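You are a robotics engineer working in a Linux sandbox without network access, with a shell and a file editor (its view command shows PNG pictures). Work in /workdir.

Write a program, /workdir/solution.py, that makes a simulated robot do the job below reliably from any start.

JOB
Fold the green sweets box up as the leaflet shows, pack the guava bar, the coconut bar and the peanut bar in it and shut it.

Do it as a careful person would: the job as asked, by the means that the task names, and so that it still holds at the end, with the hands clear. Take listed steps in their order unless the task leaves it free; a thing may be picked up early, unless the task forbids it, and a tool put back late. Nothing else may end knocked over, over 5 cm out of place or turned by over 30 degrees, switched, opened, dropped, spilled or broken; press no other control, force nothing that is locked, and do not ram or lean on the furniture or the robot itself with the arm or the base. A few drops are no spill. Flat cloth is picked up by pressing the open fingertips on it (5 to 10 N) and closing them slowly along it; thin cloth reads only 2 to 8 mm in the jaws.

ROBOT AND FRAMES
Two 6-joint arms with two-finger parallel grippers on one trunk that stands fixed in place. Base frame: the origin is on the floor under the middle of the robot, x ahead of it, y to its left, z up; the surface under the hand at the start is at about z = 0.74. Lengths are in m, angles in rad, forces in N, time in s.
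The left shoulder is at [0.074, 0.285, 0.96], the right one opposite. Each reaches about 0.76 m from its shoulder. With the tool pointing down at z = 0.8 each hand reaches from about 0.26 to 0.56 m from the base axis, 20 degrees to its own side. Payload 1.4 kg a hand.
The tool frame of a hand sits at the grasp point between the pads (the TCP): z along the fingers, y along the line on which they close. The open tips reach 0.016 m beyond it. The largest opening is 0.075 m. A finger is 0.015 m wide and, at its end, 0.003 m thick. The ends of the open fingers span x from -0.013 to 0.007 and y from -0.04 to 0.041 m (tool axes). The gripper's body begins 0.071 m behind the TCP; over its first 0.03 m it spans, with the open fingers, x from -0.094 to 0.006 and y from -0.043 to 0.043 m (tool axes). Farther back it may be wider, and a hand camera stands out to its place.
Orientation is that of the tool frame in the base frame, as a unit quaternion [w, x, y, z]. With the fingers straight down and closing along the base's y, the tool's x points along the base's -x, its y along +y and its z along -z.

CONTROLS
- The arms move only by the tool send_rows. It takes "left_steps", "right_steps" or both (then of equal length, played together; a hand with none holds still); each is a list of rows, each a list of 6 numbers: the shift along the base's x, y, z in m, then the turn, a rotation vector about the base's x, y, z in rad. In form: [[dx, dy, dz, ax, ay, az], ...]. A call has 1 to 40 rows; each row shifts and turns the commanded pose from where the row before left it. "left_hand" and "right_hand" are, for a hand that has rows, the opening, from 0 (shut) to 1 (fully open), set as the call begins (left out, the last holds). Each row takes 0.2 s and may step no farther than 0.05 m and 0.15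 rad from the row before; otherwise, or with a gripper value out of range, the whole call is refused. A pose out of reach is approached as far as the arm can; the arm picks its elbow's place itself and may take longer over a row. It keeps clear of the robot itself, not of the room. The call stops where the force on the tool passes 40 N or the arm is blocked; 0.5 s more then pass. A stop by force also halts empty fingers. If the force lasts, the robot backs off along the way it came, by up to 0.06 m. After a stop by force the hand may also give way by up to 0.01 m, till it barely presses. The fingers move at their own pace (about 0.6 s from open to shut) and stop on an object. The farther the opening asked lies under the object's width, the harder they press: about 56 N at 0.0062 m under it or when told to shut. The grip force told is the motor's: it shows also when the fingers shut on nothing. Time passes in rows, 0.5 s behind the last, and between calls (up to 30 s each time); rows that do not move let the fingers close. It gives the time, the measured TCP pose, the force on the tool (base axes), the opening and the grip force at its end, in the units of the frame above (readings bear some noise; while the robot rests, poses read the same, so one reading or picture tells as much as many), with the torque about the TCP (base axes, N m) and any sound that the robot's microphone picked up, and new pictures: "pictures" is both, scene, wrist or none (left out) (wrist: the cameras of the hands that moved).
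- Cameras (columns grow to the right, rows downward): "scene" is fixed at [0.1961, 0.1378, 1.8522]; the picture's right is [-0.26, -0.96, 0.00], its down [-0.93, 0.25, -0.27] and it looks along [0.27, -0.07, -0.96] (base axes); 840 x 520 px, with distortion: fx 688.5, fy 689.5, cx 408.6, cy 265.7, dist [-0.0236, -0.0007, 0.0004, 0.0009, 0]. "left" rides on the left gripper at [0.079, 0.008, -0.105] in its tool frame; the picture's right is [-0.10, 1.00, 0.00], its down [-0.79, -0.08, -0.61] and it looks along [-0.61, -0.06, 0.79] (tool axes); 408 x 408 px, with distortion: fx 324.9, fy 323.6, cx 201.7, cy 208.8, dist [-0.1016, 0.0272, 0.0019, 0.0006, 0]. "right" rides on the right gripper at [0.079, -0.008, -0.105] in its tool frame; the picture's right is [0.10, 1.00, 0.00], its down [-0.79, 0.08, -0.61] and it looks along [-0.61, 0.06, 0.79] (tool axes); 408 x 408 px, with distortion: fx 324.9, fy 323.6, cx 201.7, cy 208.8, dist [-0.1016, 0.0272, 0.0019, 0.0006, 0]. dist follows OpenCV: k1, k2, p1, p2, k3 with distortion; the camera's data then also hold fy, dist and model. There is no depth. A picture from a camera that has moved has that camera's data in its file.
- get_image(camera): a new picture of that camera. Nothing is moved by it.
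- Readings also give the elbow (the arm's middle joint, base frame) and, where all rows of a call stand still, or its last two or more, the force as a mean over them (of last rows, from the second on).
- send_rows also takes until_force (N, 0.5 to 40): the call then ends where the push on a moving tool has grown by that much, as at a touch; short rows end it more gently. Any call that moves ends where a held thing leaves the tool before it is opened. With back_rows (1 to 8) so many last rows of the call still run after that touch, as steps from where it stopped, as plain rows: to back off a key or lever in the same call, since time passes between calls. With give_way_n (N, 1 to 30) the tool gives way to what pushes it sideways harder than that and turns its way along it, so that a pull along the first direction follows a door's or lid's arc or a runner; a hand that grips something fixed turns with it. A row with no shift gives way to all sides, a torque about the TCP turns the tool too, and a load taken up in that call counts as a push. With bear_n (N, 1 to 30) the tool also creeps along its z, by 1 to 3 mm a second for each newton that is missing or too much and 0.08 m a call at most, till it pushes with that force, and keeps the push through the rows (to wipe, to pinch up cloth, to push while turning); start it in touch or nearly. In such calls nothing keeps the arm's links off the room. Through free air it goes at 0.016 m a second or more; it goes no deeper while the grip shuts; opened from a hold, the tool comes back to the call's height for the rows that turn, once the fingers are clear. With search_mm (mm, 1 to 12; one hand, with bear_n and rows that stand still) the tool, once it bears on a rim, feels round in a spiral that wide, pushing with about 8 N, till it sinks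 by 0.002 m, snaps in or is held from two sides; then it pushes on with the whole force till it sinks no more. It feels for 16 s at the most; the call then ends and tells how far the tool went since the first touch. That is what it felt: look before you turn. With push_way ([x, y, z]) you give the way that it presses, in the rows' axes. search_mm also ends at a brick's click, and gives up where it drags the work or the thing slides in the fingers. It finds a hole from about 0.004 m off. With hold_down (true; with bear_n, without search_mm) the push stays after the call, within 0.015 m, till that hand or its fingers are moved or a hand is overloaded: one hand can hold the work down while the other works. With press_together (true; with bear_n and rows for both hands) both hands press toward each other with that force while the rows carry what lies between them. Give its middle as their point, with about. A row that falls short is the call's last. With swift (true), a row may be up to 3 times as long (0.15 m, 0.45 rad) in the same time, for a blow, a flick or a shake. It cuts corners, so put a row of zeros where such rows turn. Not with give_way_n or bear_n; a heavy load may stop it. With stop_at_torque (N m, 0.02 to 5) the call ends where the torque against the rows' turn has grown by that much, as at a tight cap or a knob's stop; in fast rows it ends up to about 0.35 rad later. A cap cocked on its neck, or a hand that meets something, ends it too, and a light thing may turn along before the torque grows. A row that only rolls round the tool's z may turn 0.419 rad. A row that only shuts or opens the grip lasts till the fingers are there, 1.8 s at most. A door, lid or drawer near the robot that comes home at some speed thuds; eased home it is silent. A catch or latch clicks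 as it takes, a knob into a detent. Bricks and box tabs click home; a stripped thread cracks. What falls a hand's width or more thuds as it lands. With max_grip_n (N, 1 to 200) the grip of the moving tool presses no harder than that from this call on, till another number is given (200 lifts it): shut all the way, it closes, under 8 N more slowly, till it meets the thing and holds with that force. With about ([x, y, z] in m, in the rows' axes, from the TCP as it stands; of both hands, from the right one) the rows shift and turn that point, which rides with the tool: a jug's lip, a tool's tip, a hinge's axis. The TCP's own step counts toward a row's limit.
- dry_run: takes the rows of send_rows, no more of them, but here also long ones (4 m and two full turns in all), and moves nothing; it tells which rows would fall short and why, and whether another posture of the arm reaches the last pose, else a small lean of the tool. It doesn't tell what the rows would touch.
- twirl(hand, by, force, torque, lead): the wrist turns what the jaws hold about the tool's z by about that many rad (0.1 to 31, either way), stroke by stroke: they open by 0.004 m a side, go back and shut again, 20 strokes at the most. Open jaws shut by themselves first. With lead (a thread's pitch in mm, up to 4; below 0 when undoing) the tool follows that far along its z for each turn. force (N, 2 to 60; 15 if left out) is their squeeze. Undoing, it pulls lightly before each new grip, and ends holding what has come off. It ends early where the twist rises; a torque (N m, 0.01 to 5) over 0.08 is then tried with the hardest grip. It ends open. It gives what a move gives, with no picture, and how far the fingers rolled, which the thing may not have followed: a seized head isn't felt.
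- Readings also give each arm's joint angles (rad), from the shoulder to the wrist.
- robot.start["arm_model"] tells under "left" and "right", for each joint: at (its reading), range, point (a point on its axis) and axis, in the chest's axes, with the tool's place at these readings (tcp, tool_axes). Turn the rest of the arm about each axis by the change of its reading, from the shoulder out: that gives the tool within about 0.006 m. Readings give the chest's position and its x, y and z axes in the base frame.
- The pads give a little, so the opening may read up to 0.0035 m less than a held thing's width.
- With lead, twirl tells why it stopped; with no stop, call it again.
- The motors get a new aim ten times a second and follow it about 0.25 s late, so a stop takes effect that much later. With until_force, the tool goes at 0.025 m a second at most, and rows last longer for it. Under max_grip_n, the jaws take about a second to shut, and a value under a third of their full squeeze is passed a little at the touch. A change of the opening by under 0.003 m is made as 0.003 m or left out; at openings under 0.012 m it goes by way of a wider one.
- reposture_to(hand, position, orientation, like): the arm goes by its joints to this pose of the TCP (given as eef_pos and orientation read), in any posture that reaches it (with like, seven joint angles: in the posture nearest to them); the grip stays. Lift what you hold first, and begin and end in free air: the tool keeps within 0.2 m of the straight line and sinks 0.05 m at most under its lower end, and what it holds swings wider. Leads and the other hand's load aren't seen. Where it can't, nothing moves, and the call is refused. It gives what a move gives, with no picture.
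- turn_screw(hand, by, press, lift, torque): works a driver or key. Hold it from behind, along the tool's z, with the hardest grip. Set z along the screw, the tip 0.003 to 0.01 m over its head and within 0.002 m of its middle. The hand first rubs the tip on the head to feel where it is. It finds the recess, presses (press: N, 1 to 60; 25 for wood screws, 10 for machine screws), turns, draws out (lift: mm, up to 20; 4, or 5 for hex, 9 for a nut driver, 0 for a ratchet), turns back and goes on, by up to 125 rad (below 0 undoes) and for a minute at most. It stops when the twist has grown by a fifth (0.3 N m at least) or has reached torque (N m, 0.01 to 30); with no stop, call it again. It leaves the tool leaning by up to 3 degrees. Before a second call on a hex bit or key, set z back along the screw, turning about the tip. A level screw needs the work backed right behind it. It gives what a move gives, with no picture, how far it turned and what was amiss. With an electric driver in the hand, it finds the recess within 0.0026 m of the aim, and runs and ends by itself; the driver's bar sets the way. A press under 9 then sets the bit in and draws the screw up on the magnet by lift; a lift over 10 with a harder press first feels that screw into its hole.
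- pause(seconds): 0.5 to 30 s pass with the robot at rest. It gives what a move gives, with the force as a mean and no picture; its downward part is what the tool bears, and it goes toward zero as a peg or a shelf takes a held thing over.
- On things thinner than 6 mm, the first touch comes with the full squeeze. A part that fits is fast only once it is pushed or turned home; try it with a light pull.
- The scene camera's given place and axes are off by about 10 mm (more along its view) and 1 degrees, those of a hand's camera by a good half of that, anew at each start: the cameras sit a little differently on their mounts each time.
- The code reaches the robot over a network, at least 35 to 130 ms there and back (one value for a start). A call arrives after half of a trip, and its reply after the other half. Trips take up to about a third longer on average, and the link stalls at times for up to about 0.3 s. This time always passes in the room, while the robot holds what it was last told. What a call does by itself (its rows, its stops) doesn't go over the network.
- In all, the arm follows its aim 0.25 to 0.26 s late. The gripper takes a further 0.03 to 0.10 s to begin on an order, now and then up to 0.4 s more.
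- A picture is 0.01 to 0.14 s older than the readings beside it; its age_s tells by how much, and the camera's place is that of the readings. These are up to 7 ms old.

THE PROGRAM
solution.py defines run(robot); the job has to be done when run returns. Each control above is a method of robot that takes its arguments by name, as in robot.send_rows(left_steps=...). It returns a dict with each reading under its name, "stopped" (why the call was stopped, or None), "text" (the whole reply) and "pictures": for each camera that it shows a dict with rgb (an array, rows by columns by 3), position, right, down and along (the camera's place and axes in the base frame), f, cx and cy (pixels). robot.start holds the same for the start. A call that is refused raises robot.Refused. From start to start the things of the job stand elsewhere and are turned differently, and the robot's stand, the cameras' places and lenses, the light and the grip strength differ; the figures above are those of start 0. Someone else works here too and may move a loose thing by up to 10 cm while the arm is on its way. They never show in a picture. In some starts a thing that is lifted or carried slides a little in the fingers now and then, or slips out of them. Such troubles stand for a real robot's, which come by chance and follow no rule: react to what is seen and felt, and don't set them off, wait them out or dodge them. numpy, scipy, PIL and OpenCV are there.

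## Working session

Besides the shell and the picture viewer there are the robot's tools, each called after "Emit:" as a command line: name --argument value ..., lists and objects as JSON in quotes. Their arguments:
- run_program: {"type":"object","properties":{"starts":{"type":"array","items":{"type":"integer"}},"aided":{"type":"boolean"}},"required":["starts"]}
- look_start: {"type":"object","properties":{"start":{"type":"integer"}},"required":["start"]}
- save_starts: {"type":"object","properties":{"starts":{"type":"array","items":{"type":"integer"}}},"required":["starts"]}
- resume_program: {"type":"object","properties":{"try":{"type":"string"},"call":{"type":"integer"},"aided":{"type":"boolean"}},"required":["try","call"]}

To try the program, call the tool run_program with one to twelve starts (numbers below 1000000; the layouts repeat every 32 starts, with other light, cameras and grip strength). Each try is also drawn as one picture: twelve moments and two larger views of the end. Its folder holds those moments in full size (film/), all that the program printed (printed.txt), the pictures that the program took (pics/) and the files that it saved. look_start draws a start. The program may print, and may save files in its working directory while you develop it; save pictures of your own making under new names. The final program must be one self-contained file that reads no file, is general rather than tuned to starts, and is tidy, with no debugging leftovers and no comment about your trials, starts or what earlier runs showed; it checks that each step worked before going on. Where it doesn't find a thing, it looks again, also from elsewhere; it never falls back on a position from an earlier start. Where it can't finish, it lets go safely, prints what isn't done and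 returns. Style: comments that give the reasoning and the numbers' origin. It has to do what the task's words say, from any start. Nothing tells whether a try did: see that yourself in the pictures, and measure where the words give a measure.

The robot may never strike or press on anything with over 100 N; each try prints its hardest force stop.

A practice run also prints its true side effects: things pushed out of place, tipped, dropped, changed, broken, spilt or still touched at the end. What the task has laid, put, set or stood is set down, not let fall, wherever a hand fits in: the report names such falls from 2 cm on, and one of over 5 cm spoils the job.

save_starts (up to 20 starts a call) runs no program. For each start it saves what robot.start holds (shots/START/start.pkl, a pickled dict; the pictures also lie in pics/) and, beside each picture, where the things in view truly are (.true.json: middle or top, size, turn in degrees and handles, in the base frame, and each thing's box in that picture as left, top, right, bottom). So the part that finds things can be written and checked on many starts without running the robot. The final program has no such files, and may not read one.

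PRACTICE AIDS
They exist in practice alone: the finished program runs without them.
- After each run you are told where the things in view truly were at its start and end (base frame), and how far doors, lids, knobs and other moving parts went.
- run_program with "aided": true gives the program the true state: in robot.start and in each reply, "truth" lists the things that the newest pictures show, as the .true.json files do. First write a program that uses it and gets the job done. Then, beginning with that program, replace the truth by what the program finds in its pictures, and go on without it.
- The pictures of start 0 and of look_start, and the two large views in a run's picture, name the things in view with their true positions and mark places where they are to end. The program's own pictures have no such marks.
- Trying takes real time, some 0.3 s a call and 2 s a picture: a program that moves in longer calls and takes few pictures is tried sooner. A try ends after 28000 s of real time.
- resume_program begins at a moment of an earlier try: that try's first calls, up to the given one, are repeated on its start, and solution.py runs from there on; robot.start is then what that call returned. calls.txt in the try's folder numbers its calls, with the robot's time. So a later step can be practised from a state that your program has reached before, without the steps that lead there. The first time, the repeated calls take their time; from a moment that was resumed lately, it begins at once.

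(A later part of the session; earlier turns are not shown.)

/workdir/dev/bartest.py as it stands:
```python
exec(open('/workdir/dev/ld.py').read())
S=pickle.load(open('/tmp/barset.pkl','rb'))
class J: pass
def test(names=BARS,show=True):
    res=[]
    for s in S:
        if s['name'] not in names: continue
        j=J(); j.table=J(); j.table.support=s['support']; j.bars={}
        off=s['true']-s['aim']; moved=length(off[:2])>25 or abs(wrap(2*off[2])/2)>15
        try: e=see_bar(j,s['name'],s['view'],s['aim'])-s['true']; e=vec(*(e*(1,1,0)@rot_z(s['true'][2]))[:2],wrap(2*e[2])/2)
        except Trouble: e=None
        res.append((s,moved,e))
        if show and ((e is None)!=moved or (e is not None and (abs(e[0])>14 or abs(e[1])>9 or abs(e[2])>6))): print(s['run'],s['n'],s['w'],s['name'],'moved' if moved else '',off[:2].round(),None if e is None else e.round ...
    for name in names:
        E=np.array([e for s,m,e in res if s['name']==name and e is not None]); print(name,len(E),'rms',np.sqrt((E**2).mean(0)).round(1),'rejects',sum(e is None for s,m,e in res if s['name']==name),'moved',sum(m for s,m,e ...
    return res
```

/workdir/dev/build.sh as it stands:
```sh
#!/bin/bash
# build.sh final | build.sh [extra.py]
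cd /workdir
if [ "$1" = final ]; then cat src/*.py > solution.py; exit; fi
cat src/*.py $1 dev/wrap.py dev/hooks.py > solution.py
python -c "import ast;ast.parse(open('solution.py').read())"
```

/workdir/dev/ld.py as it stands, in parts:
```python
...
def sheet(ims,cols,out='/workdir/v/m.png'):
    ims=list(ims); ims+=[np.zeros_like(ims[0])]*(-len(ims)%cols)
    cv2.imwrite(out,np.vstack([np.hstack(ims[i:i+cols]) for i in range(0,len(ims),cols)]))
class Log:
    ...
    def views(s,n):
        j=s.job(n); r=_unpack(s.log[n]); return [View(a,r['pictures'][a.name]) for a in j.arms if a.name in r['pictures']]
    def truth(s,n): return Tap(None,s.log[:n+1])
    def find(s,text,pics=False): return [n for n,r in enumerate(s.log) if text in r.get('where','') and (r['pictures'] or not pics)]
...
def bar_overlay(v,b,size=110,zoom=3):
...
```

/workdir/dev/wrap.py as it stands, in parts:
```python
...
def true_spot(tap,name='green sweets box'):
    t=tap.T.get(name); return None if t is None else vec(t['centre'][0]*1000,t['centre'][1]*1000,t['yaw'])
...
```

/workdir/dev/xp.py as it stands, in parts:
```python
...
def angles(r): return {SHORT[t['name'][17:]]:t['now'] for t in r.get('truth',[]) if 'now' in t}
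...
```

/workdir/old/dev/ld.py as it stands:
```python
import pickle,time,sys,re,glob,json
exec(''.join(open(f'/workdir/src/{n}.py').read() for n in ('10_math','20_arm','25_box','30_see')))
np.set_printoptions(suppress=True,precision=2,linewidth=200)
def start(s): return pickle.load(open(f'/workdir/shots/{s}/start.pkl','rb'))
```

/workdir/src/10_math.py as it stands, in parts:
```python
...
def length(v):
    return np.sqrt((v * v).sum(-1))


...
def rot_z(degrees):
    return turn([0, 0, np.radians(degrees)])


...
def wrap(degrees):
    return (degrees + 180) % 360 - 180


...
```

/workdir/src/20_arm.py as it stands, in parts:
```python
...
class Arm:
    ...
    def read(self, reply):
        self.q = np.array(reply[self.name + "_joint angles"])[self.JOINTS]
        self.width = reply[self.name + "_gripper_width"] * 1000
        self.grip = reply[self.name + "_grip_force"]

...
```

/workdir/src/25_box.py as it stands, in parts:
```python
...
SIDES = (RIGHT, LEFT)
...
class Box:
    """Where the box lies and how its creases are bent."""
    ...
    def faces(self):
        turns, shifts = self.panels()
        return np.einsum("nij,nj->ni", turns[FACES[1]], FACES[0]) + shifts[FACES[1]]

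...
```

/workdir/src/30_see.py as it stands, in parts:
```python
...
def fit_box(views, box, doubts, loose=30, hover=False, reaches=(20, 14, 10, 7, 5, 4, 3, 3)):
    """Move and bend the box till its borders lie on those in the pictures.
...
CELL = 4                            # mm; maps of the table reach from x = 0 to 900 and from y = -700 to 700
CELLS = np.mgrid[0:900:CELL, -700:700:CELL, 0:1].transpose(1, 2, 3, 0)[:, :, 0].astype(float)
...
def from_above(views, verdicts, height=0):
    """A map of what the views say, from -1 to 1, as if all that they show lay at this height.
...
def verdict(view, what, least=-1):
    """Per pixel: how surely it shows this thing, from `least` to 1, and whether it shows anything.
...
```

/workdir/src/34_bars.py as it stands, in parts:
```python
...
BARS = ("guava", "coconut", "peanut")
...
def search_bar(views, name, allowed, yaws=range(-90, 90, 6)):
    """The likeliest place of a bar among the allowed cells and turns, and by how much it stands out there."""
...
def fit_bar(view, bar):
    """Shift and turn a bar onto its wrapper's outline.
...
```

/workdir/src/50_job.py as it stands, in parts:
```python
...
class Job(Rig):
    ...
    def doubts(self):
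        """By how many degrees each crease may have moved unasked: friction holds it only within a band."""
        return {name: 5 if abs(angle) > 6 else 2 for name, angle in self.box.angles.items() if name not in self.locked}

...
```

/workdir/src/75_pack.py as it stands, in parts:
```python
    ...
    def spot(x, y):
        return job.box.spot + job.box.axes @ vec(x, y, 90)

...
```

View /workdir/v/m.png

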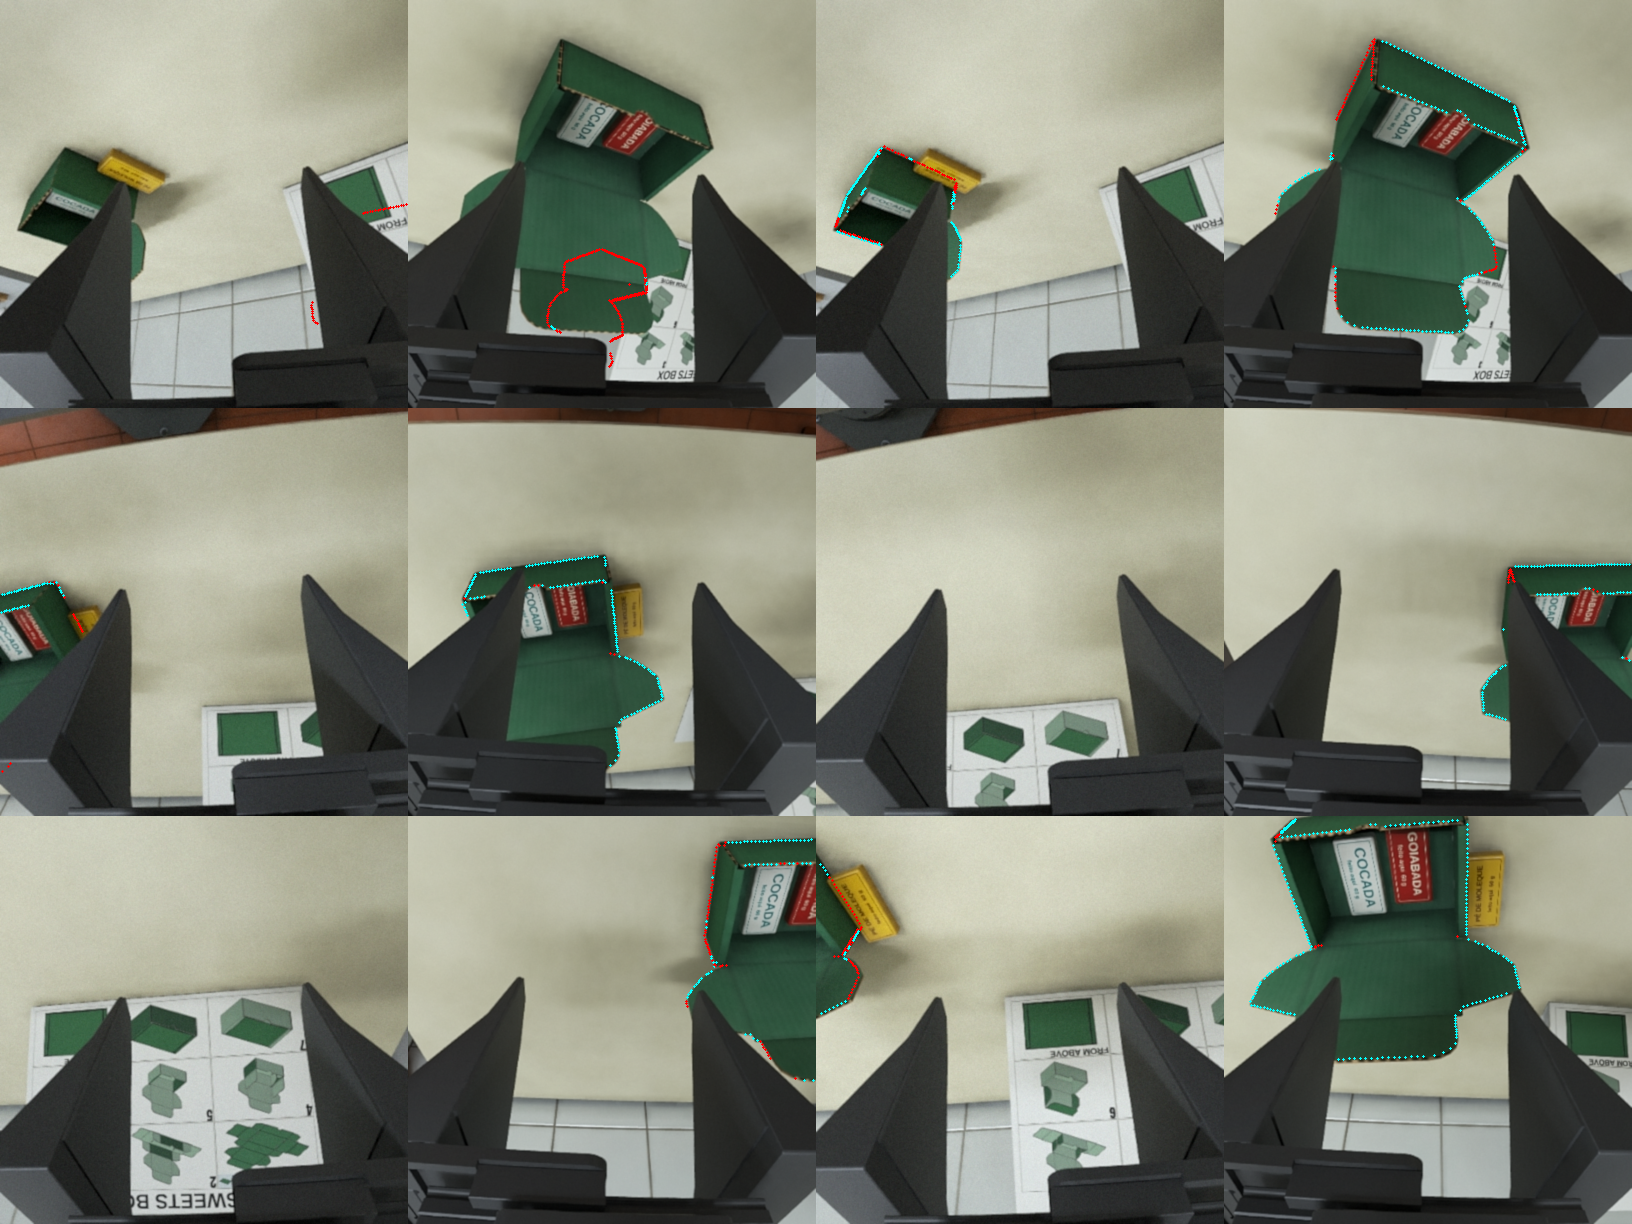

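```bash
cd /workdir; grep -n "search_box" src/*.py | cut -c1-170; cat > /tmp/sb.py <<'E'
def search2(views, box, yaws, within=np.inf, low=-1):
    points, verdicts = Box(0, 0, 0, box.angles).faces()[::2], [verdict(view, "card") for view in views]
    points=points[points[:,2]>low]
    levels, rim = 16 * np.rint(points[:, 2] / 16), 80
    maps = {level: np.pad(from_above(views, verdicts, level), rim) for level in set(levels)}
    rows, columns = CELLS.shape[:2]
    best = -np.inf, box
    for yaw in yaws:
        cells = np.rint(points @ rot_z(yaw).T / CELL).astype(int) + rim
        score = sum(maps[level][i:i + rows, j:j + columns] for (i, j, _), level in zip(cells, levels))
        score = np.where(length(CELLS - box.place) < within, score, -np.inf)
        if score.max() > best[0]:
            best = score.max(), Box(*CELLS.reshape(-1, 3)[score.argmax(), :2], yaw, box.angles)
    return best[1], best[0]/len(points)
E
timeout 550 dev/x <<'E'
exec(open('/tmp/sb.py').read())
for run,A in (('081_start144',426),('081_start89',430)):
    L=Log(run)
    ns=[n for n in range(A,len(L.log)) if L.log[n]['pictures']]
    for n in [k for k,k2 in zip(ns,ns[1:]) if L.log[k]['where'].startswith('look') and L.log[k2]['where'].startswith('survey:7 look')][:2]:
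        j=L.job(n); T=L.truth(n); print(run,n,j.box.spot,true_spot(T))
        vs=L.views(n); sv=[k for k in ns if k>n and L.log[k]['where'].startswith('survey')][:4]; vs2=sum((L.views(k) for k in sv),[])
        for V in (vs,vs2):
            for within,low in ((200,-1),(1e9,10),(200,10)):
                b,s=search2(V,j.box,j.box.spot[2]+np.arange(-60,61,4),within,low); f=fit_box(V,b,j.doubts()); print('  ',len(V),within,low,b.spot,round(s,2),f.seen,f.missing,f.box.spot)
E
```

```text
src/30_see.py:192:def search_box(views, box, yaws):
src/50_job.py:105:            fit = self.see(views, [search_box(views, box, yaw + np.arange(-60, 61, 4)) for box in guesses], expected)
src/50_job.py:108:            fit = self.see(views, [search_box(views, box, range(0, 360, 4)) for box in guesses], expected)
src/50_job.py:212:        self.box = search_box(views, Box(0, 0, 0), range(0, 360, 4))
081_start144 449 [413.8 -16.2 -88.2] [ 417. -156.  -83.]
   2 200 -1 [ 432.  -140.   -80.2] 0.59 410 62 [ 430.7 -141.8  -80.4]
   2 1000000000.0 10 [ 432.  -140.   -80.2] 0.7 410 62 [ 430.7 -141.8  -80.4]
   2 200 10 [ 432.  -140.   -80.2] 0.7 410 62 [ 430.7 -141.8  -80.4]
   8 200 -1 [ 432.  -144.   -80.2] 0.65 691 76 [ 431.8 -142.2  -80.6]
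   8 1000000000.0 10 [ 424.  -144.   -80.2] 0.78 692 75 [ 431.8 -142.2  -80.5]
   8 200 10 [ 424.  -144.   -80.2] 0.78 692 75 [ 431.8 -142.2  -80.5]
081_start144 464 [413.8 -16.2 -88.2] [ 417. -156.  -83.]
   2 200 -1 [ 428.  -140.   -80.2] 0.57 398 63 [ 430.1 -141.1  -80.3]
   2 1000000000.0 10 [ 428.  -140.   -80.2] 0.7 398 63 [ 430.1 -141.1  -80.3]
   2 200 10 [ 428.  -140.   -80.2] 0.7 398 63 [ 430.1 -141.1  -80.3]
   8 200 -1 [ 424.  -144.   -80.2] 0.66 741 83 [ 431.7 -142.2  -80.6]
   8 1000000000.0 10 [ 424.  -144.   -80.2] 0.8 741 83 [ 431.7 -142.2  -80.6]
   8 200 10 [ 424.  -144.   -80.2] 0.8 741 83 [ 431.7 -142.2  -80.6]
081_start89 435 [408.3 -27.1 -92.3] [ 399. -157.  -85.]
   2 200 -1 [ 444.  -144.   -56.3] 0.52 169 288 [ 422.5 -151.9  -76.6]
   2 1000000000.0 10 [ 420.  -152.   -84.3] 0.65 412 77 [ 419.  -150.6  -84.5]
   2 200 10 [ 420.  -152.   -84.3] 0.65 412 77 [ 419.  -150.6  -84.5]
   8 200 -1 [ 420.  -152.   -84.3] 0.62 705 90 [ 421.1 -153.   -84.5]
   8 1000000000.0 10 [ 416.  -156.   -84.3] 0.78 704 91 [ 421.1 -153.   -84.5]
   8 200 10 [ 416.  -156.   -84.3] 0.78 704 91 [ 421.1 -153.   -84.5]
081_start89 447 [408.3 -27.1 -92.3] [ 399. -157.  -85.]
   2 200 -1 [ 444.  -144.   -56.3] 0.54 143 300 [ 423.  -153.5  -77.7]
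   2 1000000000.0 10 [ 420.  -152.   -84.3] 0.67 404 79 [ 420.2 -152.5  -84.3]
   2 200 10 [ 420.  -152.   -84.3] 0.67 404 79 [ 420.2 -152.5  -84.3]
   8 200 -1 [ 416.  -152.   -84.3] 0.61 751 85 [ 421.6 -153.   -84.6]
   8 1000000000.0 10 [ 416.  -152.   -84.3] 0.77 751 85 [ 421.6 -153.   -84.6]
   8 200 10 [ 416.  -152.   -84.3] 0.77 751 85 [ 421.6 -153.   -84.6]
```

```bash
cd /workdir; dev/e <<'E'
rep('''    levels, rim = 16 * np.rint(points[:, 2] / 16), 80
''','''    if min(box.angles["outer", side] for side in SIDES) > 45:
        points = points[points[:, 2] > 10]      # once the walls stand, bars may hide the floor
    levels, rim = 16 * np.rint(points[:, 2] / 16), 80
''')
E
timeout 500 dev/x <<'E'
exec(open('dev/bartest.py').read().split('\n',1)[1])
r=test()
E
```

```text
064_start49 334 pick_up:12 guava  [14. -3.] [  3. -10.   1.]
067_start93 81 park:10 guava  [  9. -10.] [-3. 10.  0.]
067_start94 36 pick_up:12 peanut  [4. 1.] None
guava 155 rms [4.5 3.5 0.6] rejects 4 moved 4
coconut 193 rms [3.5 2.8 0.5] rejects 5 moved 5
peanut 150 rms [4.6 3.  0.5] rejects 3 moved 2
```

```bash
cd /workdir; timeout 500 dev/x <<'E'
S=pickle.load(open('/tmp/barset.pkl','rb'))
ims=[]
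for s in S:
    if (s['run'],s['n']) in (('067_start94',36),('064_start49',334)):
        near=(length(CELLS-s['aim']*(1,1,0))<40)&(s['support']>10)
        b0=search_bar([s['view']],s['name'],near,s['aim'][2]+np.arange(-12,13,6))[0]; b,sh=fit_bar(s['view'],b0); print(s['aim'],s['true'],b0.spot,b.spot,sh)
        ims.append(bar_overlay(s['view'],b,size=200,zoom=2))
sheet(ims,1)
E
```

```text
[412. 344.  48.] [ 426.3  341.5 -132.6] [412. 340.  48.] [416.8 345.7  48.2] True
[592. 180. -12.] [596.2 180.6 -12.2] [620. 176. -12.] [627.6 178.8 -11.2] False
```

View /workdir/v/m.png

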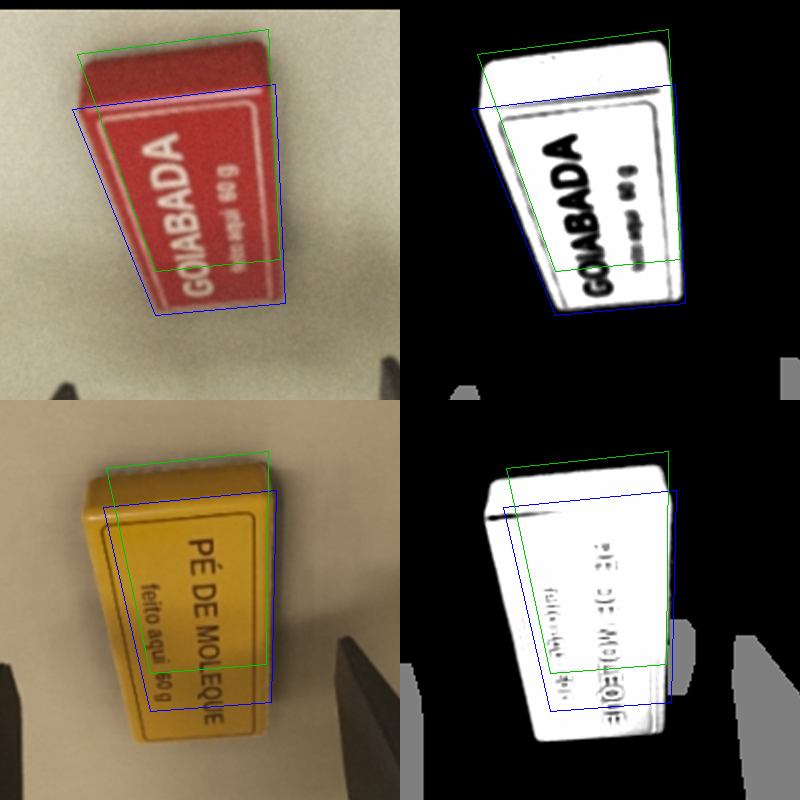

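```bash
cd /workdir; dev/build.sh; python -c "import ast;ast.parse(open('solution.py').read())"; diff -r src bak/src_081 | grep -c '^[<>]'; awk 'length>120' src/*.py | wc -l
```

```text
30
0
```

Emit:
run_program --starts '[89,144,153,147,150,157]' --aided true

```text
start 89: the program ran to its end; ended at 1230 s after 527 calls; force stops 0; side effects: none; picture: runs/082_start89/film.png
truly, at the start (base frame, m): green sweets box middle [0.466, -0.078, 0.741], turned 154.0 degrees; guava bar middle [0.493, 0.378, 0.748], turned -41.0 degrees; green sweets box inside top [0.464, -0.082, 0.743], turned 154.0 degrees; coconut bar middle [0.6, -0.365, 0.748], turned -114.0 degrees; peanut bar middle [0.471, 0.245, 0.748], turned 170.0 degrees; green sweets box right front ear middle [0.411, 0.046, 0.741], turned to -0.0 degrees (shut 90.0, open 0.0); green sweets box right inner wall middle [0.301, 0.003, 0.741], turned to -0.0 degrees (shut 90.0, open 0.0); green sweets box right wall top middle [0.332, -0.012, 0.741], turned to -0.0 degrees (shut 90.0, open 0.0); green sweets box right outer wall middle [0.363, -0.027, 0.741], turned to -0.0 degrees (shut 90.0, open 0.0); green sweets box tuck flap middle [0.352, -0.309, 0.741], turned to -0.0 degrees (shut 90.0, open 0.0); green sweets box front wall middle [0.505, 0.0, 0.741], turned to 0.0 degrees (shut 90.0, open 0.0); green sweets box left lid wing middle [0.474, -0.277, 0.741], turned to 0.0 degrees (shut 90.0, open 0.0); green sweets box right back ear middle [0.334, -0.109, 0.741], turned to 0.0 degrees (shut 90.0, open 0.0); green sweets box lid middle [0.389, -0.235, 0.741], turned to -0.0 degrees (shut 90.0, open 0.0); green sweets box right lid wing middle [0.303, -0.193, 0.741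], turned to 0.0 degrees (shut 90.0, open 0.0); green sweets box left front ear middle [0.599, -0.047, 0.741], turned to -0.0 degrees (shut 90.0, open 0.0)
truly, at the end (base frame, m): green sweets box right wall top middle [0.386, -0.103, 0.805], turned to 81.6 degrees (shut 90.0, open 0.0); green sweets box left wall top middle [0.389, 0.057, 0.805], turned to 80.7 degrees (shut 90.0, open 0.0); green sweets box right outer wall middle [0.386, -0.107, 0.773], turned to 89.6 degrees (shut 90.0, open 0.0); green sweets box right lid wing middle [0.387, -0.095, 0.779], turned to 89.1 degrees (shut 90.0, open 0.0); green sweets box right inner wall middle [0.386, -0.099, 0.775], turned to 97.7 degrees (shut 90.0, open 0.0); green sweets box left outer wall middle [0.389, 0.06, 0.773], turned to 89.6 degrees (shut 90.0, open 0.0); green sweets box left lid wing middle [0.39, 0.049, 0.779], turned to 90.7 degrees (shut 90.0, open 0.0); green sweets box left inner wall middle [0.389, 0.053, 0.775], turned to 98.6 degrees (shut 90.0, open 0.0); green sweets box lid middle [0.388, -0.023, 0.802], turned to 91.2 degrees (shut 90.0, open 0.0); green sweets box front wall middle [0.331, -0.022, 0.773], turned to 89.2 degrees (shut 90.0, open 0.0); green sweets box tuck flap middle [0.334, -0.022, 0.772], turned to 88.4 degrees (shut 90.0, open 0.0); green sweets box back wall middle [0.443, -0.024, 0.773], turned to 91.2 degrees (shut 90.0, open 0.0)
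truly, parts that move: green sweets box right front ear turns from 90 (shut) to 0 (open) degrees: -0 at the start, -34.3 to 172 on the way, 89.5 at the end; green sweets box right inner wall turns from 90 (shut) to 0 (open) degrees: -0 at the start, -0 to 105.3 on the way, 97.7 at the end; green sweets box right wall top turns from 90 (shut) to 0 (open) degrees: -0 at the start, -0 to 99.2 on the way, 81.6 at the end; green sweets box right outer wall turns from 90 (shut) to 0 (open) degrees: -0 at the start, -1.1 to 90.5 on the way, 89.6 at the end; green sweets box tuck flap turns from 90 (shut) to 0 (open) degrees: -0 at the start, -0 to 133.9 on the way, 88.4 at the end; green sweets box front wall turns from 90 (shut) to 0 (open) degrees: 0 at the start, 0 to 149.9 on the way, 89.2 at the end; green sweets box left lid wing turns from 90 (shut) to 0 (open) degrees: 0 at the start, -1.4 to 167.5 on the way, 90.7 at the end; green sweets box right back ear turns from 90 (shut) to 0 (open) degrees: 0 at the start, -23 to 161.8 on the way, 89.5 at the end
troubles 0 | The box is folded, packed and shut.

start 144: the program ran to its end; ended at 1244 s after 525 calls; force stops 0; side effects: none; picture: runs/082_start144/film.png
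truly, at the start (base frame, m): green sweets box middle [0.439, 0.009, 0.741], turned 156.0 degrees; guava bar middle [0.391, 0.406, 0.748], turned 40.0 degrees; green sweets box inside top [0.438, 0.005, 0.743], turned 156.0 degrees; coconut bar middle [0.436, -0.365, 0.748], turned 33.0 degrees; peanut bar middle [0.416, 0.276, 0.748], turned -117.0 degrees; green sweets box right front ear middle [0.378, 0.13, 0.741], turned to -0.0 degrees (shut 90.0, open 0.0); green sweets box right wall top middle [0.302, 0.069, 0.741], turned to 0.0 degrees (shut 90.0, open 0.0); green sweets box right inner wall middle [0.271, 0.083, 0.741], turned to 0.0 degrees (shut 90.0, open 0.0); green sweets box right outer wall middle [0.334, 0.055, 0.741], turned to -0.0 degrees (shut 90.0, open 0.0); green sweets box front wall middle [0.474, 0.089, 0.741], turned to 0.0 degrees (shut 90.0, open 0.0); green sweets box right back ear middle [0.309, -0.029, 0.741], turned to 0.0 degrees (shut 90.0, open 0.0); green sweets box left front ear middle [0.57, 0.047, 0.741], turned to -0.0 degrees (shut 90.0, open 0.0); green sweets box tuck flap middle [0.337, -0.227, 0.741], turned to -0.0 degrees (shut 90.0, open 0.0); green sweets box back wall middle [0.404, -0.072, 0.741], turned to -0.0 degrees (shut 90.0, open 0.0); green sweets box left outer wall middle [0.545, -0.037, 0.741], turned to -0.0 degrees (shut 90.0, open 0.0); green sweets box right lid wing middle [0.282, -0.113, 0.741], turned to 0.0 degrees (shut 90.0, open 0.0)
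truly, at the end (base frame, m): green sweets box left wall top middle [0.404, 0.05, 0.805], turned to 80.5 degrees (shut 90.0, open 0.0); green sweets box right wall top middle [0.408, -0.111, 0.805], turned to 81.2 degrees (shut 90.0, open 0.0); green sweets box left outer wall middle [0.404, 0.053, 0.773], turned to 89.6 degrees (shut 90.0, open 0.0); green sweets box left lid wing middle [0.405, 0.041, 0.779], turned to 90.3 degrees (shut 90.0, open 0.0); green sweets box left inner wall middle [0.404, 0.046, 0.775], turned to 98.7 degrees (shut 90.0, open 0.0); green sweets box right outer wall middle [0.408, -0.114, 0.773], turned to 89.6 degrees (shut 90.0, open 0.0); green sweets box right lid wing middle [0.409, -0.102, 0.779], turned to 91.9 degrees (shut 90.0, open 0.0); green sweets box right inner wall middle [0.408, -0.107, 0.775], turned to 98.0 degrees (shut 90.0, open 0.0); green sweets box lid middle [0.407, -0.031, 0.802], turned to 91.2 degrees (shut 90.0, open 0.0); green sweets box front wall middle [0.349, -0.032, 0.773], turned to 89.2 degrees (shut 90.0, open 0.0); green sweets box tuck flap middle [0.352, -0.032, 0.772], turned to 88.4 degrees (shut 90.0, open 0.0); green sweets box back wall middle [0.462, -0.029, 0.773], turned to 91.2 degrees (shut 90.0, open 0.0); leaflet middle [0.707, 0.297, 0.873], turned -91.0 degrees
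truly, parts that move: green sweets box right front ear turns from 90 (shut) to 0 (open) degrees: -0 at the start, -31.6 to 172 on the way, 89.5 at the end; green sweets box right wall top turns from 90 (shut) to 0 (open) degrees: 0 at the start, -0.1 to 99.2 on the way, 81.2 at the end; green sweets box right inner wall turns from 90 (shut) to 0 (open) degrees: 0 at the start, -0.1 to 101.8 on the way, 98 at the end; green sweets box right outer wall turns from 90 (shut) to 0 (open) degrees: -0 at the start, -9.3 to 90.4 on the way, 89.6 at the end; green sweets box front wall turns from 90 (shut) to 0 (open) degrees: 0 at the start, 0 to 149.3 on the way, 89.2 at the end; green sweets box right back ear turns from 90 (shut) to 0 (open) degrees: 0 at the start, -24.2 to 158.7 on the way, 89.5 at the end; green sweets box left front ear turns from 90 (shut) to 0 (open) degrees: -0 at the start, -31.6 to 169.7 on the way, 89.5 at the end; green sweets box tuck flap turns from 90 (shut) to 0 (open) degrees: -0 at the start, -0 to 133.1 on the way, 88.4 at the end
troubles 0 | The box is folded, packed and shut.

start 153: the program ran to its end; ended at 1195 s after 525 calls; force stops 0; side effects: none; picture: runs/082_start153/film.png
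truly, at the start (base frame, m): green sweets box middle [0.466, -0.078, 0.741], turned 154.0 degrees; guava bar middle [0.493, 0.378, 0.748], turned -41.0 degrees; green sweets box inside top [0.464, -0.082, 0.743], turned 154.0 degrees; coconut bar middle [0.6, -0.365, 0.748], turned -114.0 degrees; peanut bar middle [0.471, 0.245, 0.748], turned 170.0 degrees; green sweets box right back ear middle [0.334, -0.109, 0.741], turned to 0.0 degrees (shut 90.0, open 0.0); green sweets box right lid wing middle [0.303, -0.193, 0.741], turned to 0.0 degrees (shut 90.0, open 0.0); green sweets box right outer wall middle [0.363, -0.027, 0.741], turned to -0.0 degrees (shut 90.0, open 0.0); green sweets box right wall top middle [0.332, -0.012, 0.741], turned to -0.0 degrees (shut 90.0, open 0.0); green sweets box right inner wall middle [0.301, 0.003, 0.741], turned to -0.0 degrees (shut 90.0, open 0.0); green sweets box back wall middle [0.427, -0.157, 0.741], turned to -0.0 degrees (shut 90.0, open 0.0); green sweets box lid middle [0.389, -0.235, 0.741], turned to -0.0 degrees (shut 90.0, open 0.0); green sweets box right front ear middle [0.411, 0.046, 0.741], turned to -0.0 degrees (shut 90.0, open 0.0); green sweets box tuck flap middle [0.352, -0.309, 0.741], turned to -0.0 degrees (shut 90.0, open 0.0); green sweets box front wall middle [0.505, 0.0, 0.741], turned to 0.0 degrees (shut 90.0, open 0.0); green sweets box left lid wing middle [0.474, -0.277, 0.741], turned to 0.0 degrees (shut 90.0, open 0.0)
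truly, at the end (base frame, m): green sweets box right wall top middle [0.385, -0.103, 0.805], turned to 81.3 degrees (shut 90.0, open 0.0); green sweets box left wall top middle [0.391, 0.058, 0.805], turned to 80.6 degrees (shut 90.0, open 0.0); green sweets box right outer wall middle [0.385, -0.106, 0.773], turned to 89.6 degrees (shut 90.0, open 0.0); green sweets box right lid wing middle [0.386, -0.095, 0.78], turned to 89.0 degrees (shut 90.0, open 0.0); green sweets box right inner wall middle [0.385, -0.099, 0.775], turned to 98.0 degrees (shut 90.0, open 0.0); green sweets box left lid wing middle [0.391, 0.05, 0.78], turned to 89.0 degrees (shut 90.0, open 0.0); green sweets box left outer wall middle [0.391, 0.061, 0.773], turned to 89.6 degrees (shut 90.0, open 0.0); green sweets box left inner wall middle [0.391, 0.054, 0.775], turned to 98.7 degrees (shut 90.0, open 0.0); green sweets box lid middle [0.388, -0.022, 0.803], turned to 90.0 degrees (shut 90.0, open 0.0); green sweets box tuck flap middle [0.334, -0.02, 0.775], turned to 89.7 degrees (shut 90.0, open 0.0); green sweets box front wall middle [0.331, -0.02, 0.773], turned to 89.3 degrees (shut 90.0, open 0.0); green sweets box back wall middle [0.444, -0.025, 0.773], turned to 91.1 degrees (shut 90.0, open 0.0)
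truly, parts that move: green sweets box right back ear turns from 90 (shut) to 0 (open) degrees: 0 at the start, -16.1 to 161.6 on the way, 89.5 at the end; green sweets box right lid wing turns from 90 (shut) to 0 (open) degrees: 0 at the start, -1.4 to 166.9 on the way, 89 at the end; green sweets box right outer wall turns from 90 (shut) to 0 (open) degrees: -0 at the start, -1.2 to 90.5 on the way, 89.6 at the end; green sweets box right wall top turns from 90 (shut) to 0 (open) degrees: -0 at the start, -0 to 99.3 on the way, 81.3 at the end; green sweets box right inner wall turns from 90 (shut) to 0 (open) degrees: -0 at the start, -0 to 110.1 on the way, 98 at the end; green sweets box back wall turns from 90 (shut) to 0 (open) degrees: -0 at the start, -0.3 to 143.7 on the way, 91.1 at the end; green sweets box lid turns from 90 (shut) to 0 (open) degrees: -0 at the start, -13.8 to 91.3 on the way, 90 at the end; green sweets box right front ear turns from 90 (shut) to 0 (open) degrees: -0 at the start, -50.8 to 172 on the way, 89.5 at the end
troubles 0 | The box is folded, packed and shut.

start 147: the program ran to its end; ended at 1154 s after 530 calls; force stops 0; side effects: none; picture: runs/082_start147/film.png
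truly, at the start (base frame, m): green sweets box middle [0.377, 0.029, 0.741], turned -168.0 degrees; guava bar middle [0.243, 0.183, 0.748], turned 176.0 degrees; green sweets box inside top [0.378, 0.025, 0.743], turned -168.0 degrees; coconut bar middle [0.35, -0.376, 0.748], turned 84.0 degrees; peanut bar middle [0.383, 0.284, 0.748], turned 40.0 degrees; green sweets box right lid wing middle [0.319, -0.161, 0.741], turned to 0.0 degrees (shut 90.0, open 0.0); green sweets box right back ear middle [0.292, -0.077, 0.741], turned to 0.0 degrees (shut 90.0, open 0.0); green sweets box lid middle [0.412, -0.142, 0.741], turned to -0.0 degrees (shut 90.0, open 0.0); green sweets box back wall middle [0.395, -0.057, 0.741], turned to -0.0 degrees (shut 90.0, open 0.0); green sweets box right front ear middle [0.256, 0.093, 0.741], turned to -0.0 degrees (shut 90.0, open 0.0); green sweets box front wall middle [0.359, 0.115, 0.741], turned to 0.0 degrees (shut 90.0, open 0.0); green sweets box right outer wall middle [0.264, 0.006, 0.741], turned to -0.0 degrees (shut 90.0, open 0.0); green sweets box right wall top middle [0.23, -0.001, 0.741], turned to 0.0 degrees (shut 90.0, open 0.0); green sweets box tuck flap middle [0.429, -0.222, 0.741], turned to -0.0 degrees (shut 90.0, open 0.0); green sweets box right inner wall middle [0.197, -0.008, 0.741], turned to 0.0 degrees (shut 90.0, open 0.0); green sweets box left lid wing middle [0.506, -0.122, 0.741], turned to 0.0 degrees (shut 90.0, open 0.0)
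truly, at the end (base frame, m): green sweets box middle [0.401, -0.011, 0.741], turned -90.0 degrees; green sweets box left wall top middle [0.4, 0.069, 0.805], turned to 80.8 degrees (shut 90.0, open 0.0); green sweets box right wall top middle [0.401, -0.092, 0.805], turned to 80.2 degrees (shut 90.0, open 0.0); green sweets box left outer wall middle [0.4, 0.072, 0.773], turned to 89.6 degrees (shut 90.0, open 0.0); green sweets box left lid wing middle [0.401, 0.061, 0.779], turned to 89.7 degrees (shut 90.0, open 0.0); green sweets box left inner wall middle [0.4, 0.065, 0.775], turned to 98.4 degrees (shut 90.0, open 0.0); green sweets box right outer wall middle [0.401, -0.095, 0.773], turned to 89.6 degrees (shut 90.0, open 0.0); green sweets box right lid wing middle [0.402, -0.084, 0.779], turned to 89.1 degrees (shut 90.0, open 0.0); green sweets box right inner wall middle [0.401, -0.088, 0.775], turned to 99.0 degrees (shut 90.0, open 0.0); green sweets box lid middle [0.401, -0.011, 0.802], turned to 91.2 degrees (shut 90.0, open 0.0); green sweets box front wall middle [0.344, -0.012, 0.773], turned to 89.2 degrees (shut 90.0, open 0.0); green sweets box tuck flap middle [0.347, -0.012, 0.772], turned to 88.4 degrees (shut 90.0, open 0.0); green sweets box back wall middle [0.457, -0.011, 0.773], turned to 91.2 degrees (shut 90.0, open 0.0)
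truly, parts that move: green sweets box right lid wing turns from 90 (shut) to 0 (open) degrees: 0 at the start, -1.5 to 168.1 on the way, 89.1 at the end; green sweets box right back ear turns from 90 (shut) to 0 (open) degrees: 0 at the start, -16 to 159.9 on the way, 89.5 at the end; green sweets box lid turns from 90 (shut) to 0 (open) degrees: -0 at the start, -8.9 to 91.2 on the way, 91.2 at the end; green sweets box back wall turns from 90 (shut) to 0 (open) degrees: -0 at the start, -0.1 to 143.7 on the way, 91.2 at the end; green sweets box right front ear turns from 90 (shut) to 0 (open) degrees: -0 at the start, -56.7 to 172 on the way, 89.5 at the end; green sweets box front wall turns from 90 (shut) to 0 (open) degrees: 0 at the start, 0 to 156.2 on the way, 89.2 at the end; green sweets box right outer wall turns from 90 (shut) to 0 (open) degrees: -0 at the start, -0.1 to 90.4 on the way, 89.6 at the end; green sweets box right wall top turns from 90 (shut) to 0 (open) degrees: 0 at the start, 0 to 99.1 on the way, 80.2 at the end
troubles 0 | The box is folded, packed and shut.

start 150: the program ran to its end; ended at 1138 s after 517 calls; force stops 0; side effects: none; picture: runs/082_start150/film.png
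truly, at the start (base frame, m): green sweets box middle [0.448, 0.076, 0.741], turned 170.0 degrees; guava bar middle [0.451, 0.253, 0.748], turned -19.0 degrees; green sweets box inside top [0.447, 0.072, 0.743], turned 170.0 degrees; coconut bar middle [0.563, -0.205, 0.748], turned 164.0 degrees; peanut bar middle [0.46, 0.421, 0.748], turned 161.0 degrees; green sweets box right lid wing middle [0.323, -0.079, 0.741], turned to 0.0 degrees (shut 90.0, open 0.0); green sweets box right back ear middle [0.329, 0.01, 0.741], turned to 0.0 degrees (shut 90.0, open 0.0); green sweets box lid middle [0.417, -0.095, 0.741], turned to -0.0 degrees (shut 90.0, open 0.0); green sweets box tuck flap middle [0.402, -0.177, 0.741], turned to -0.0 degrees (shut 90.0, open 0.0); green sweets box back wall middle [0.432, -0.011, 0.741], turned to -0.0 degrees (shut 90.0, open 0.0); green sweets box right outer wall middle [0.335, 0.097, 0.741], turned to -0.0 degrees (shut 90.0, open 0.0); green sweets box right wall top middle [0.301, 0.103, 0.741], turned to -0.0 degrees (shut 90.0, open 0.0); green sweets box left lid wing middle [0.511, -0.113, 0.741], turned to 0.0 degrees (shut 90.0, open 0.0); green sweets box right inner wall middle [0.267, 0.109, 0.741], turned to -0.0 degrees (shut 90.0, open 0.0); green sweets box left back ear middle [0.536, -0.028, 0.741], turned to 0.0 degrees (shut 90.0, open 0.0); green sweets box right front ear middle [0.36, 0.18, 0.741], turned to -0.0 degrees (shut 90.0, open 0.0)
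truly, at the end (base frame, m): green sweets box middle [0.399, -0.009, 0.741], turned -88.0 degrees; green sweets box left wall top middle [0.396, 0.071, 0.805], turned to 80.7 degrees (shut 90.0, open 0.0); green sweets box right wall top middle [0.402, -0.089, 0.805], turned to 80.8 degrees (shut 90.0, open 0.0); green sweets box right front ear middle [0.371, -0.09, 0.772], turned to 89.5 degrees (shut 90.0, open 0.0); green sweets box left outer wall middle [0.396, 0.074, 0.773], turned to 89.6 degrees (shut 90.0, open 0.0); green sweets box right outer wall middle [0.402, -0.092, 0.773], turned to 89.6 degrees (shut 90.0, open 0.0); green sweets box left lid wing middle [0.397, 0.063, 0.78], turned to 89.0 degrees (shut 90.0, open 0.0); green sweets box right lid wing middle [0.403, -0.081, 0.78], turned to 89.1 degrees (shut 90.0, open 0.0); green sweets box right inner wall middle [0.402, -0.085, 0.775], turned to 98.4 degrees (shut 90.0, open 0.0); green sweets box left inner wall middle [0.396, 0.067, 0.775], turned to 98.6 degrees (shut 90.0, open 0.0); green sweets box lid middle [0.4, -0.009, 0.803], turned to 90.2 degrees (shut 90.0, open 0.0); green sweets box tuck flap middle [0.345, -0.011, 0.774], turned to 89.4 degrees (shut 90.0, open 0.0); green sweets box front wall middle [0.342, -0.011, 0.773], turned to 89.3 degrees (shut 90.0, open 0.0); green sweets box back wall middle [0.455, -0.007, 0.773], turned to 91.1 degrees (shut 90.0, open 0.0); leaflet middle [0.671, 0.413, 0.873], turned -96.0 degrees
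truly, parts that move: green sweets box right lid wing turns from 90 (shut) to 0 (open) degrees: 0 at the start, -1.5 to 167.7 on the way, 89.1 at the end; green sweets box right back ear turns from 90 (shut) to 0 (open) degrees: 0 at the start, -21.9 to 161.2 on the way, 89.5 at the end; green sweets box lid turns from 90 (shut) to 0 (open) degrees: -0 at the start, -12.5 to 91.4 on the way, 90.2 at the end; green sweets box tuck flap turns from 90 (shut) to 0 (open) degrees: -0 at the start, -0 to 135.1 on the way, 89.4 at the end; green sweets box back wall turns from 90 (shut) to 0 (open) degrees: -0 at the start, -0.1 to 146 on the way, 91.1 at the end; green sweets box right outer wall turns from 90 (shut) to 0 (open) degrees: -0 at the start, -0.1 to 90.4 on the way, 89.6 at the end; green sweets box right wall top turns from 90 (shut) to 0 (open) degrees: -0 at the start, -0.2 to 99.2 on the way, 80.8 at the end; green sweets box left lid wing turns from 90 (shut) to 0 (open) degrees: 0 at the start, 0 to 166.8 on the way, 89 at the end
troubles 0 | The box is folded, packed and shut.

start 157: the program ran to its end; ended at 1171 s after 526 calls; force stops 0; side effects: none; picture: runs/082_start157/film.png
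truly, at the start (base frame, m): green sweets box middle [0.297, -0.135, 0.741], turned -105.0 degrees; guava bar middle [0.426, 0.093, 0.748], turned -13.0 degrees; green sweets box inside top [0.301, -0.136, 0.743], turned -105.0 degrees; coconut bar middle [0.266, -0.376, 0.748], turned 171.0 degrees; peanut bar middle [0.352, 0.306, 0.748], turned -66.0 degrees; green sweets box right back ear middle [0.353, -0.259, 0.741], turned to 0.0 degrees (shut 90.0, open 0.0); green sweets box right outer wall middle [0.267, -0.246, 0.741], turned to -0.0 degrees (shut 90.0, open 0.0); green sweets box right wall top middle [0.258, -0.28, 0.741], turned to 0.0 degrees (shut 90.0, open 0.0); green sweets box back wall middle [0.382, -0.158, 0.741], turned to -0.0 degrees (shut 90.0, open 0.0); green sweets box right inner wall middle [0.249, -0.313, 0.741], turned to 0.0 degrees (shut 90.0, open 0.0); green sweets box right lid wing middle [0.441, -0.273, 0.741], turned to 0.0 degrees (shut 90.0, open 0.0); green sweets box right front ear middle [0.186, -0.214, 0.741], turned to -0.0 degrees (shut 90.0, open 0.0); green sweets box lid middle [0.466, -0.181, 0.741], turned to -0.0 degrees (shut 90.0, open 0.0); green sweets box front wall middle [0.212, -0.112, 0.741], turned to 0.0 degrees (shut 90.0, open 0.0); green sweets box left back ear middle [0.408, -0.056, 0.741], turned to 0.0 degrees (shut 90.0, open 0.0); green sweets box left front ear middle [0.241, -0.011, 0.741], turned to -0.0 degrees (shut 90.0, open 0.0)
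truly, at the end (base frame, m): green sweets box right wall top middle [0.402, -0.094, 0.805], turned to 80.5 degrees (shut 90.0, open 0.0); green sweets box left wall top middle [0.411, 0.066, 0.805], turned to 80.5 degrees (shut 90.0, open 0.0); green sweets box right outer wall middle [0.402, -0.097, 0.773], turned to 89.6 degrees (shut 90.0, open 0.0); green sweets box right lid wing middle [0.404, -0.086, 0.779], turned to 89.1 degrees (shut 90.0, open 0.0); green sweets box right inner wall middle [0.403, -0.09, 0.775], turned to 98.8 degrees (shut 90.0, open 0.0); green sweets box left outer wall middle [0.411, 0.07, 0.773], turned to 89.6 degrees (shut 90.0, open 0.0); green sweets box left lid wing middle [0.411, 0.058, 0.779], turned to 89.1 degrees (shut 90.0, open 0.0); green sweets box left inner wall middle [0.411, 0.063, 0.775], turned to 98.8 degrees (shut 90.0, open 0.0); green sweets box lid middle [0.407, -0.014, 0.802], turned to 91.2 degrees (shut 90.0, open 0.0); green sweets box front wall middle [0.35, -0.011, 0.773], turned to 89.2 degrees (shut 90.0, open 0.0); green sweets box tuck flap middle [0.353, -0.011, 0.772], turned to 88.4 degrees (shut 90.0, open 0.0); green sweets box back wall middle [0.462, -0.017, 0.773], turned to 91.2 degrees (shut 90.0, open 0.0); leaflet middle [0.678, 0.319, 0.873], turned -81.0 degrees
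truly, parts that move: green sweets box right back ear turns from 90 (shut) to 0 (open) degrees: 0 at the start, -22.1 to 160.6 on the way, 89.5 at the end; green sweets box right outer wall turns from 90 (shut) to 0 (open) degrees: -0 at the start, -0.1 to 90.4 on the way, 89.6 at the end; green sweets box right wall top turns from 90 (shut) to 0 (open) degrees: 0 at the start, 0 to 99.2 on the way, 80.5 at the end; green sweets box back wall turns from 90 (shut) to 0 (open) degrees: -0 at the start, -0.1 to 146 on the way, 91.2 at the end; green sweets box right inner wall turns from 90 (shut) to 0 (open) degrees: 0 at the start, 0 to 111.9 on the way, 98.8 at the end; green sweets box right lid wing turns from 90 (shut) to 0 (open) degrees: 0 at the start, -1.5 to 166.6 on the way, 89.1 at the end; green sweets box right front ear turns from 90 (shut) to 0 (open) degrees: -0 at the start, -59 to 172 on the way, 89.5 at the end; green sweets box lid turns from 90 (shut) to 0 (open) degrees: -0 at the start, -14.9 to 91.2 on the way, 91.2 at the end
troubles 0 | The box is folded, packed and shut.
```

```bash
cd /workdir; for d in runs/082*; do echo $d $(grep -o '\[[0-9]*/[0-9]* [-0-9,]*\]' $d/full.txt | tr '\n' ' '); done; timeout 300 dev/x <<'E'
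for d in sorted(glob.glob('runs/082*')):
    L=Log(d.split('/')[1]); n=L.find('fold_wing')[0]; T=L.truth(n); b=true_spot(T); row=[]
    for k in BARS:
        t=T.T[k+' bar']; s=true_spot(T,k+' bar'); loc=((s-b)*(1,1,0))@rot_z(b[2]); row.append(f"{k[0]}({loc[0]:.0f},{loc[1]:.0f},{t['centre'][2]*1000-740:.0f}) tilt{t['tilt']:.0f} yaw{wrap(2*(s[2]-b[2]-90))/2:.0f}")
    print(d,*row)
E
```

```text
runs/082_start144 [92/23 -2,-1,-1] [89/7 -2,-0,-0] [99/20 -1,-1,-0]
runs/082_start147 [112/25 -2,-0,-0] [107/11 -1,-1,0] [130/25 -2,-0,-0]
runs/082_start150 [106/26 -1,-0,-0] [116/7 -2,-0,-0] [116/8 -2,-1,-0]
runs/082_start153 [84/34 -1,-0,-0] [111/8 -2,1,-0] [103/16 -1,-1,-0]
runs/082_start157 [101/19 -2,-1,0] [88/15 -2,-0,0] [108/27 -2,-2,0]
runs/082_start89 [124/19 -1,0,-0] [116/6 -2,2,-0] [139/19 -1,1,0]
runs/082_start144 g(-26,-3,11) tilt0 yaw-1 c(30,-2,11) tilt0 yaw1 p(5,-0,28) tilt0 yaw0
runs/082_start147 g(-27,1,11) tilt0 yaw0 c(27,1,11) tilt0 yaw1 p(4,1,28) tilt0 yaw-1
runs/082_start150 g(-27,1,12) tilt0 yaw0 c(26,-3,12) tilt0 yaw0 p(5,2,29) tilt0 yaw0
runs/082_start153 g(-26,-1,11) tilt0 yaw1 c(28,1,11) tilt0 yaw0 p(2,-4,28) tilt0 yaw0
runs/082_start157 g(-27,-4,11) tilt0 yaw-1 c(27,-1,11) tilt0 yaw0 p(3,0,28) tilt0 yaw0
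runs/082_start89 g(-26,-4,11) tilt0 yaw-1 c(29,-2,11) tilt0 yaw0 p(3,0,28) tilt0 yaw-1
```

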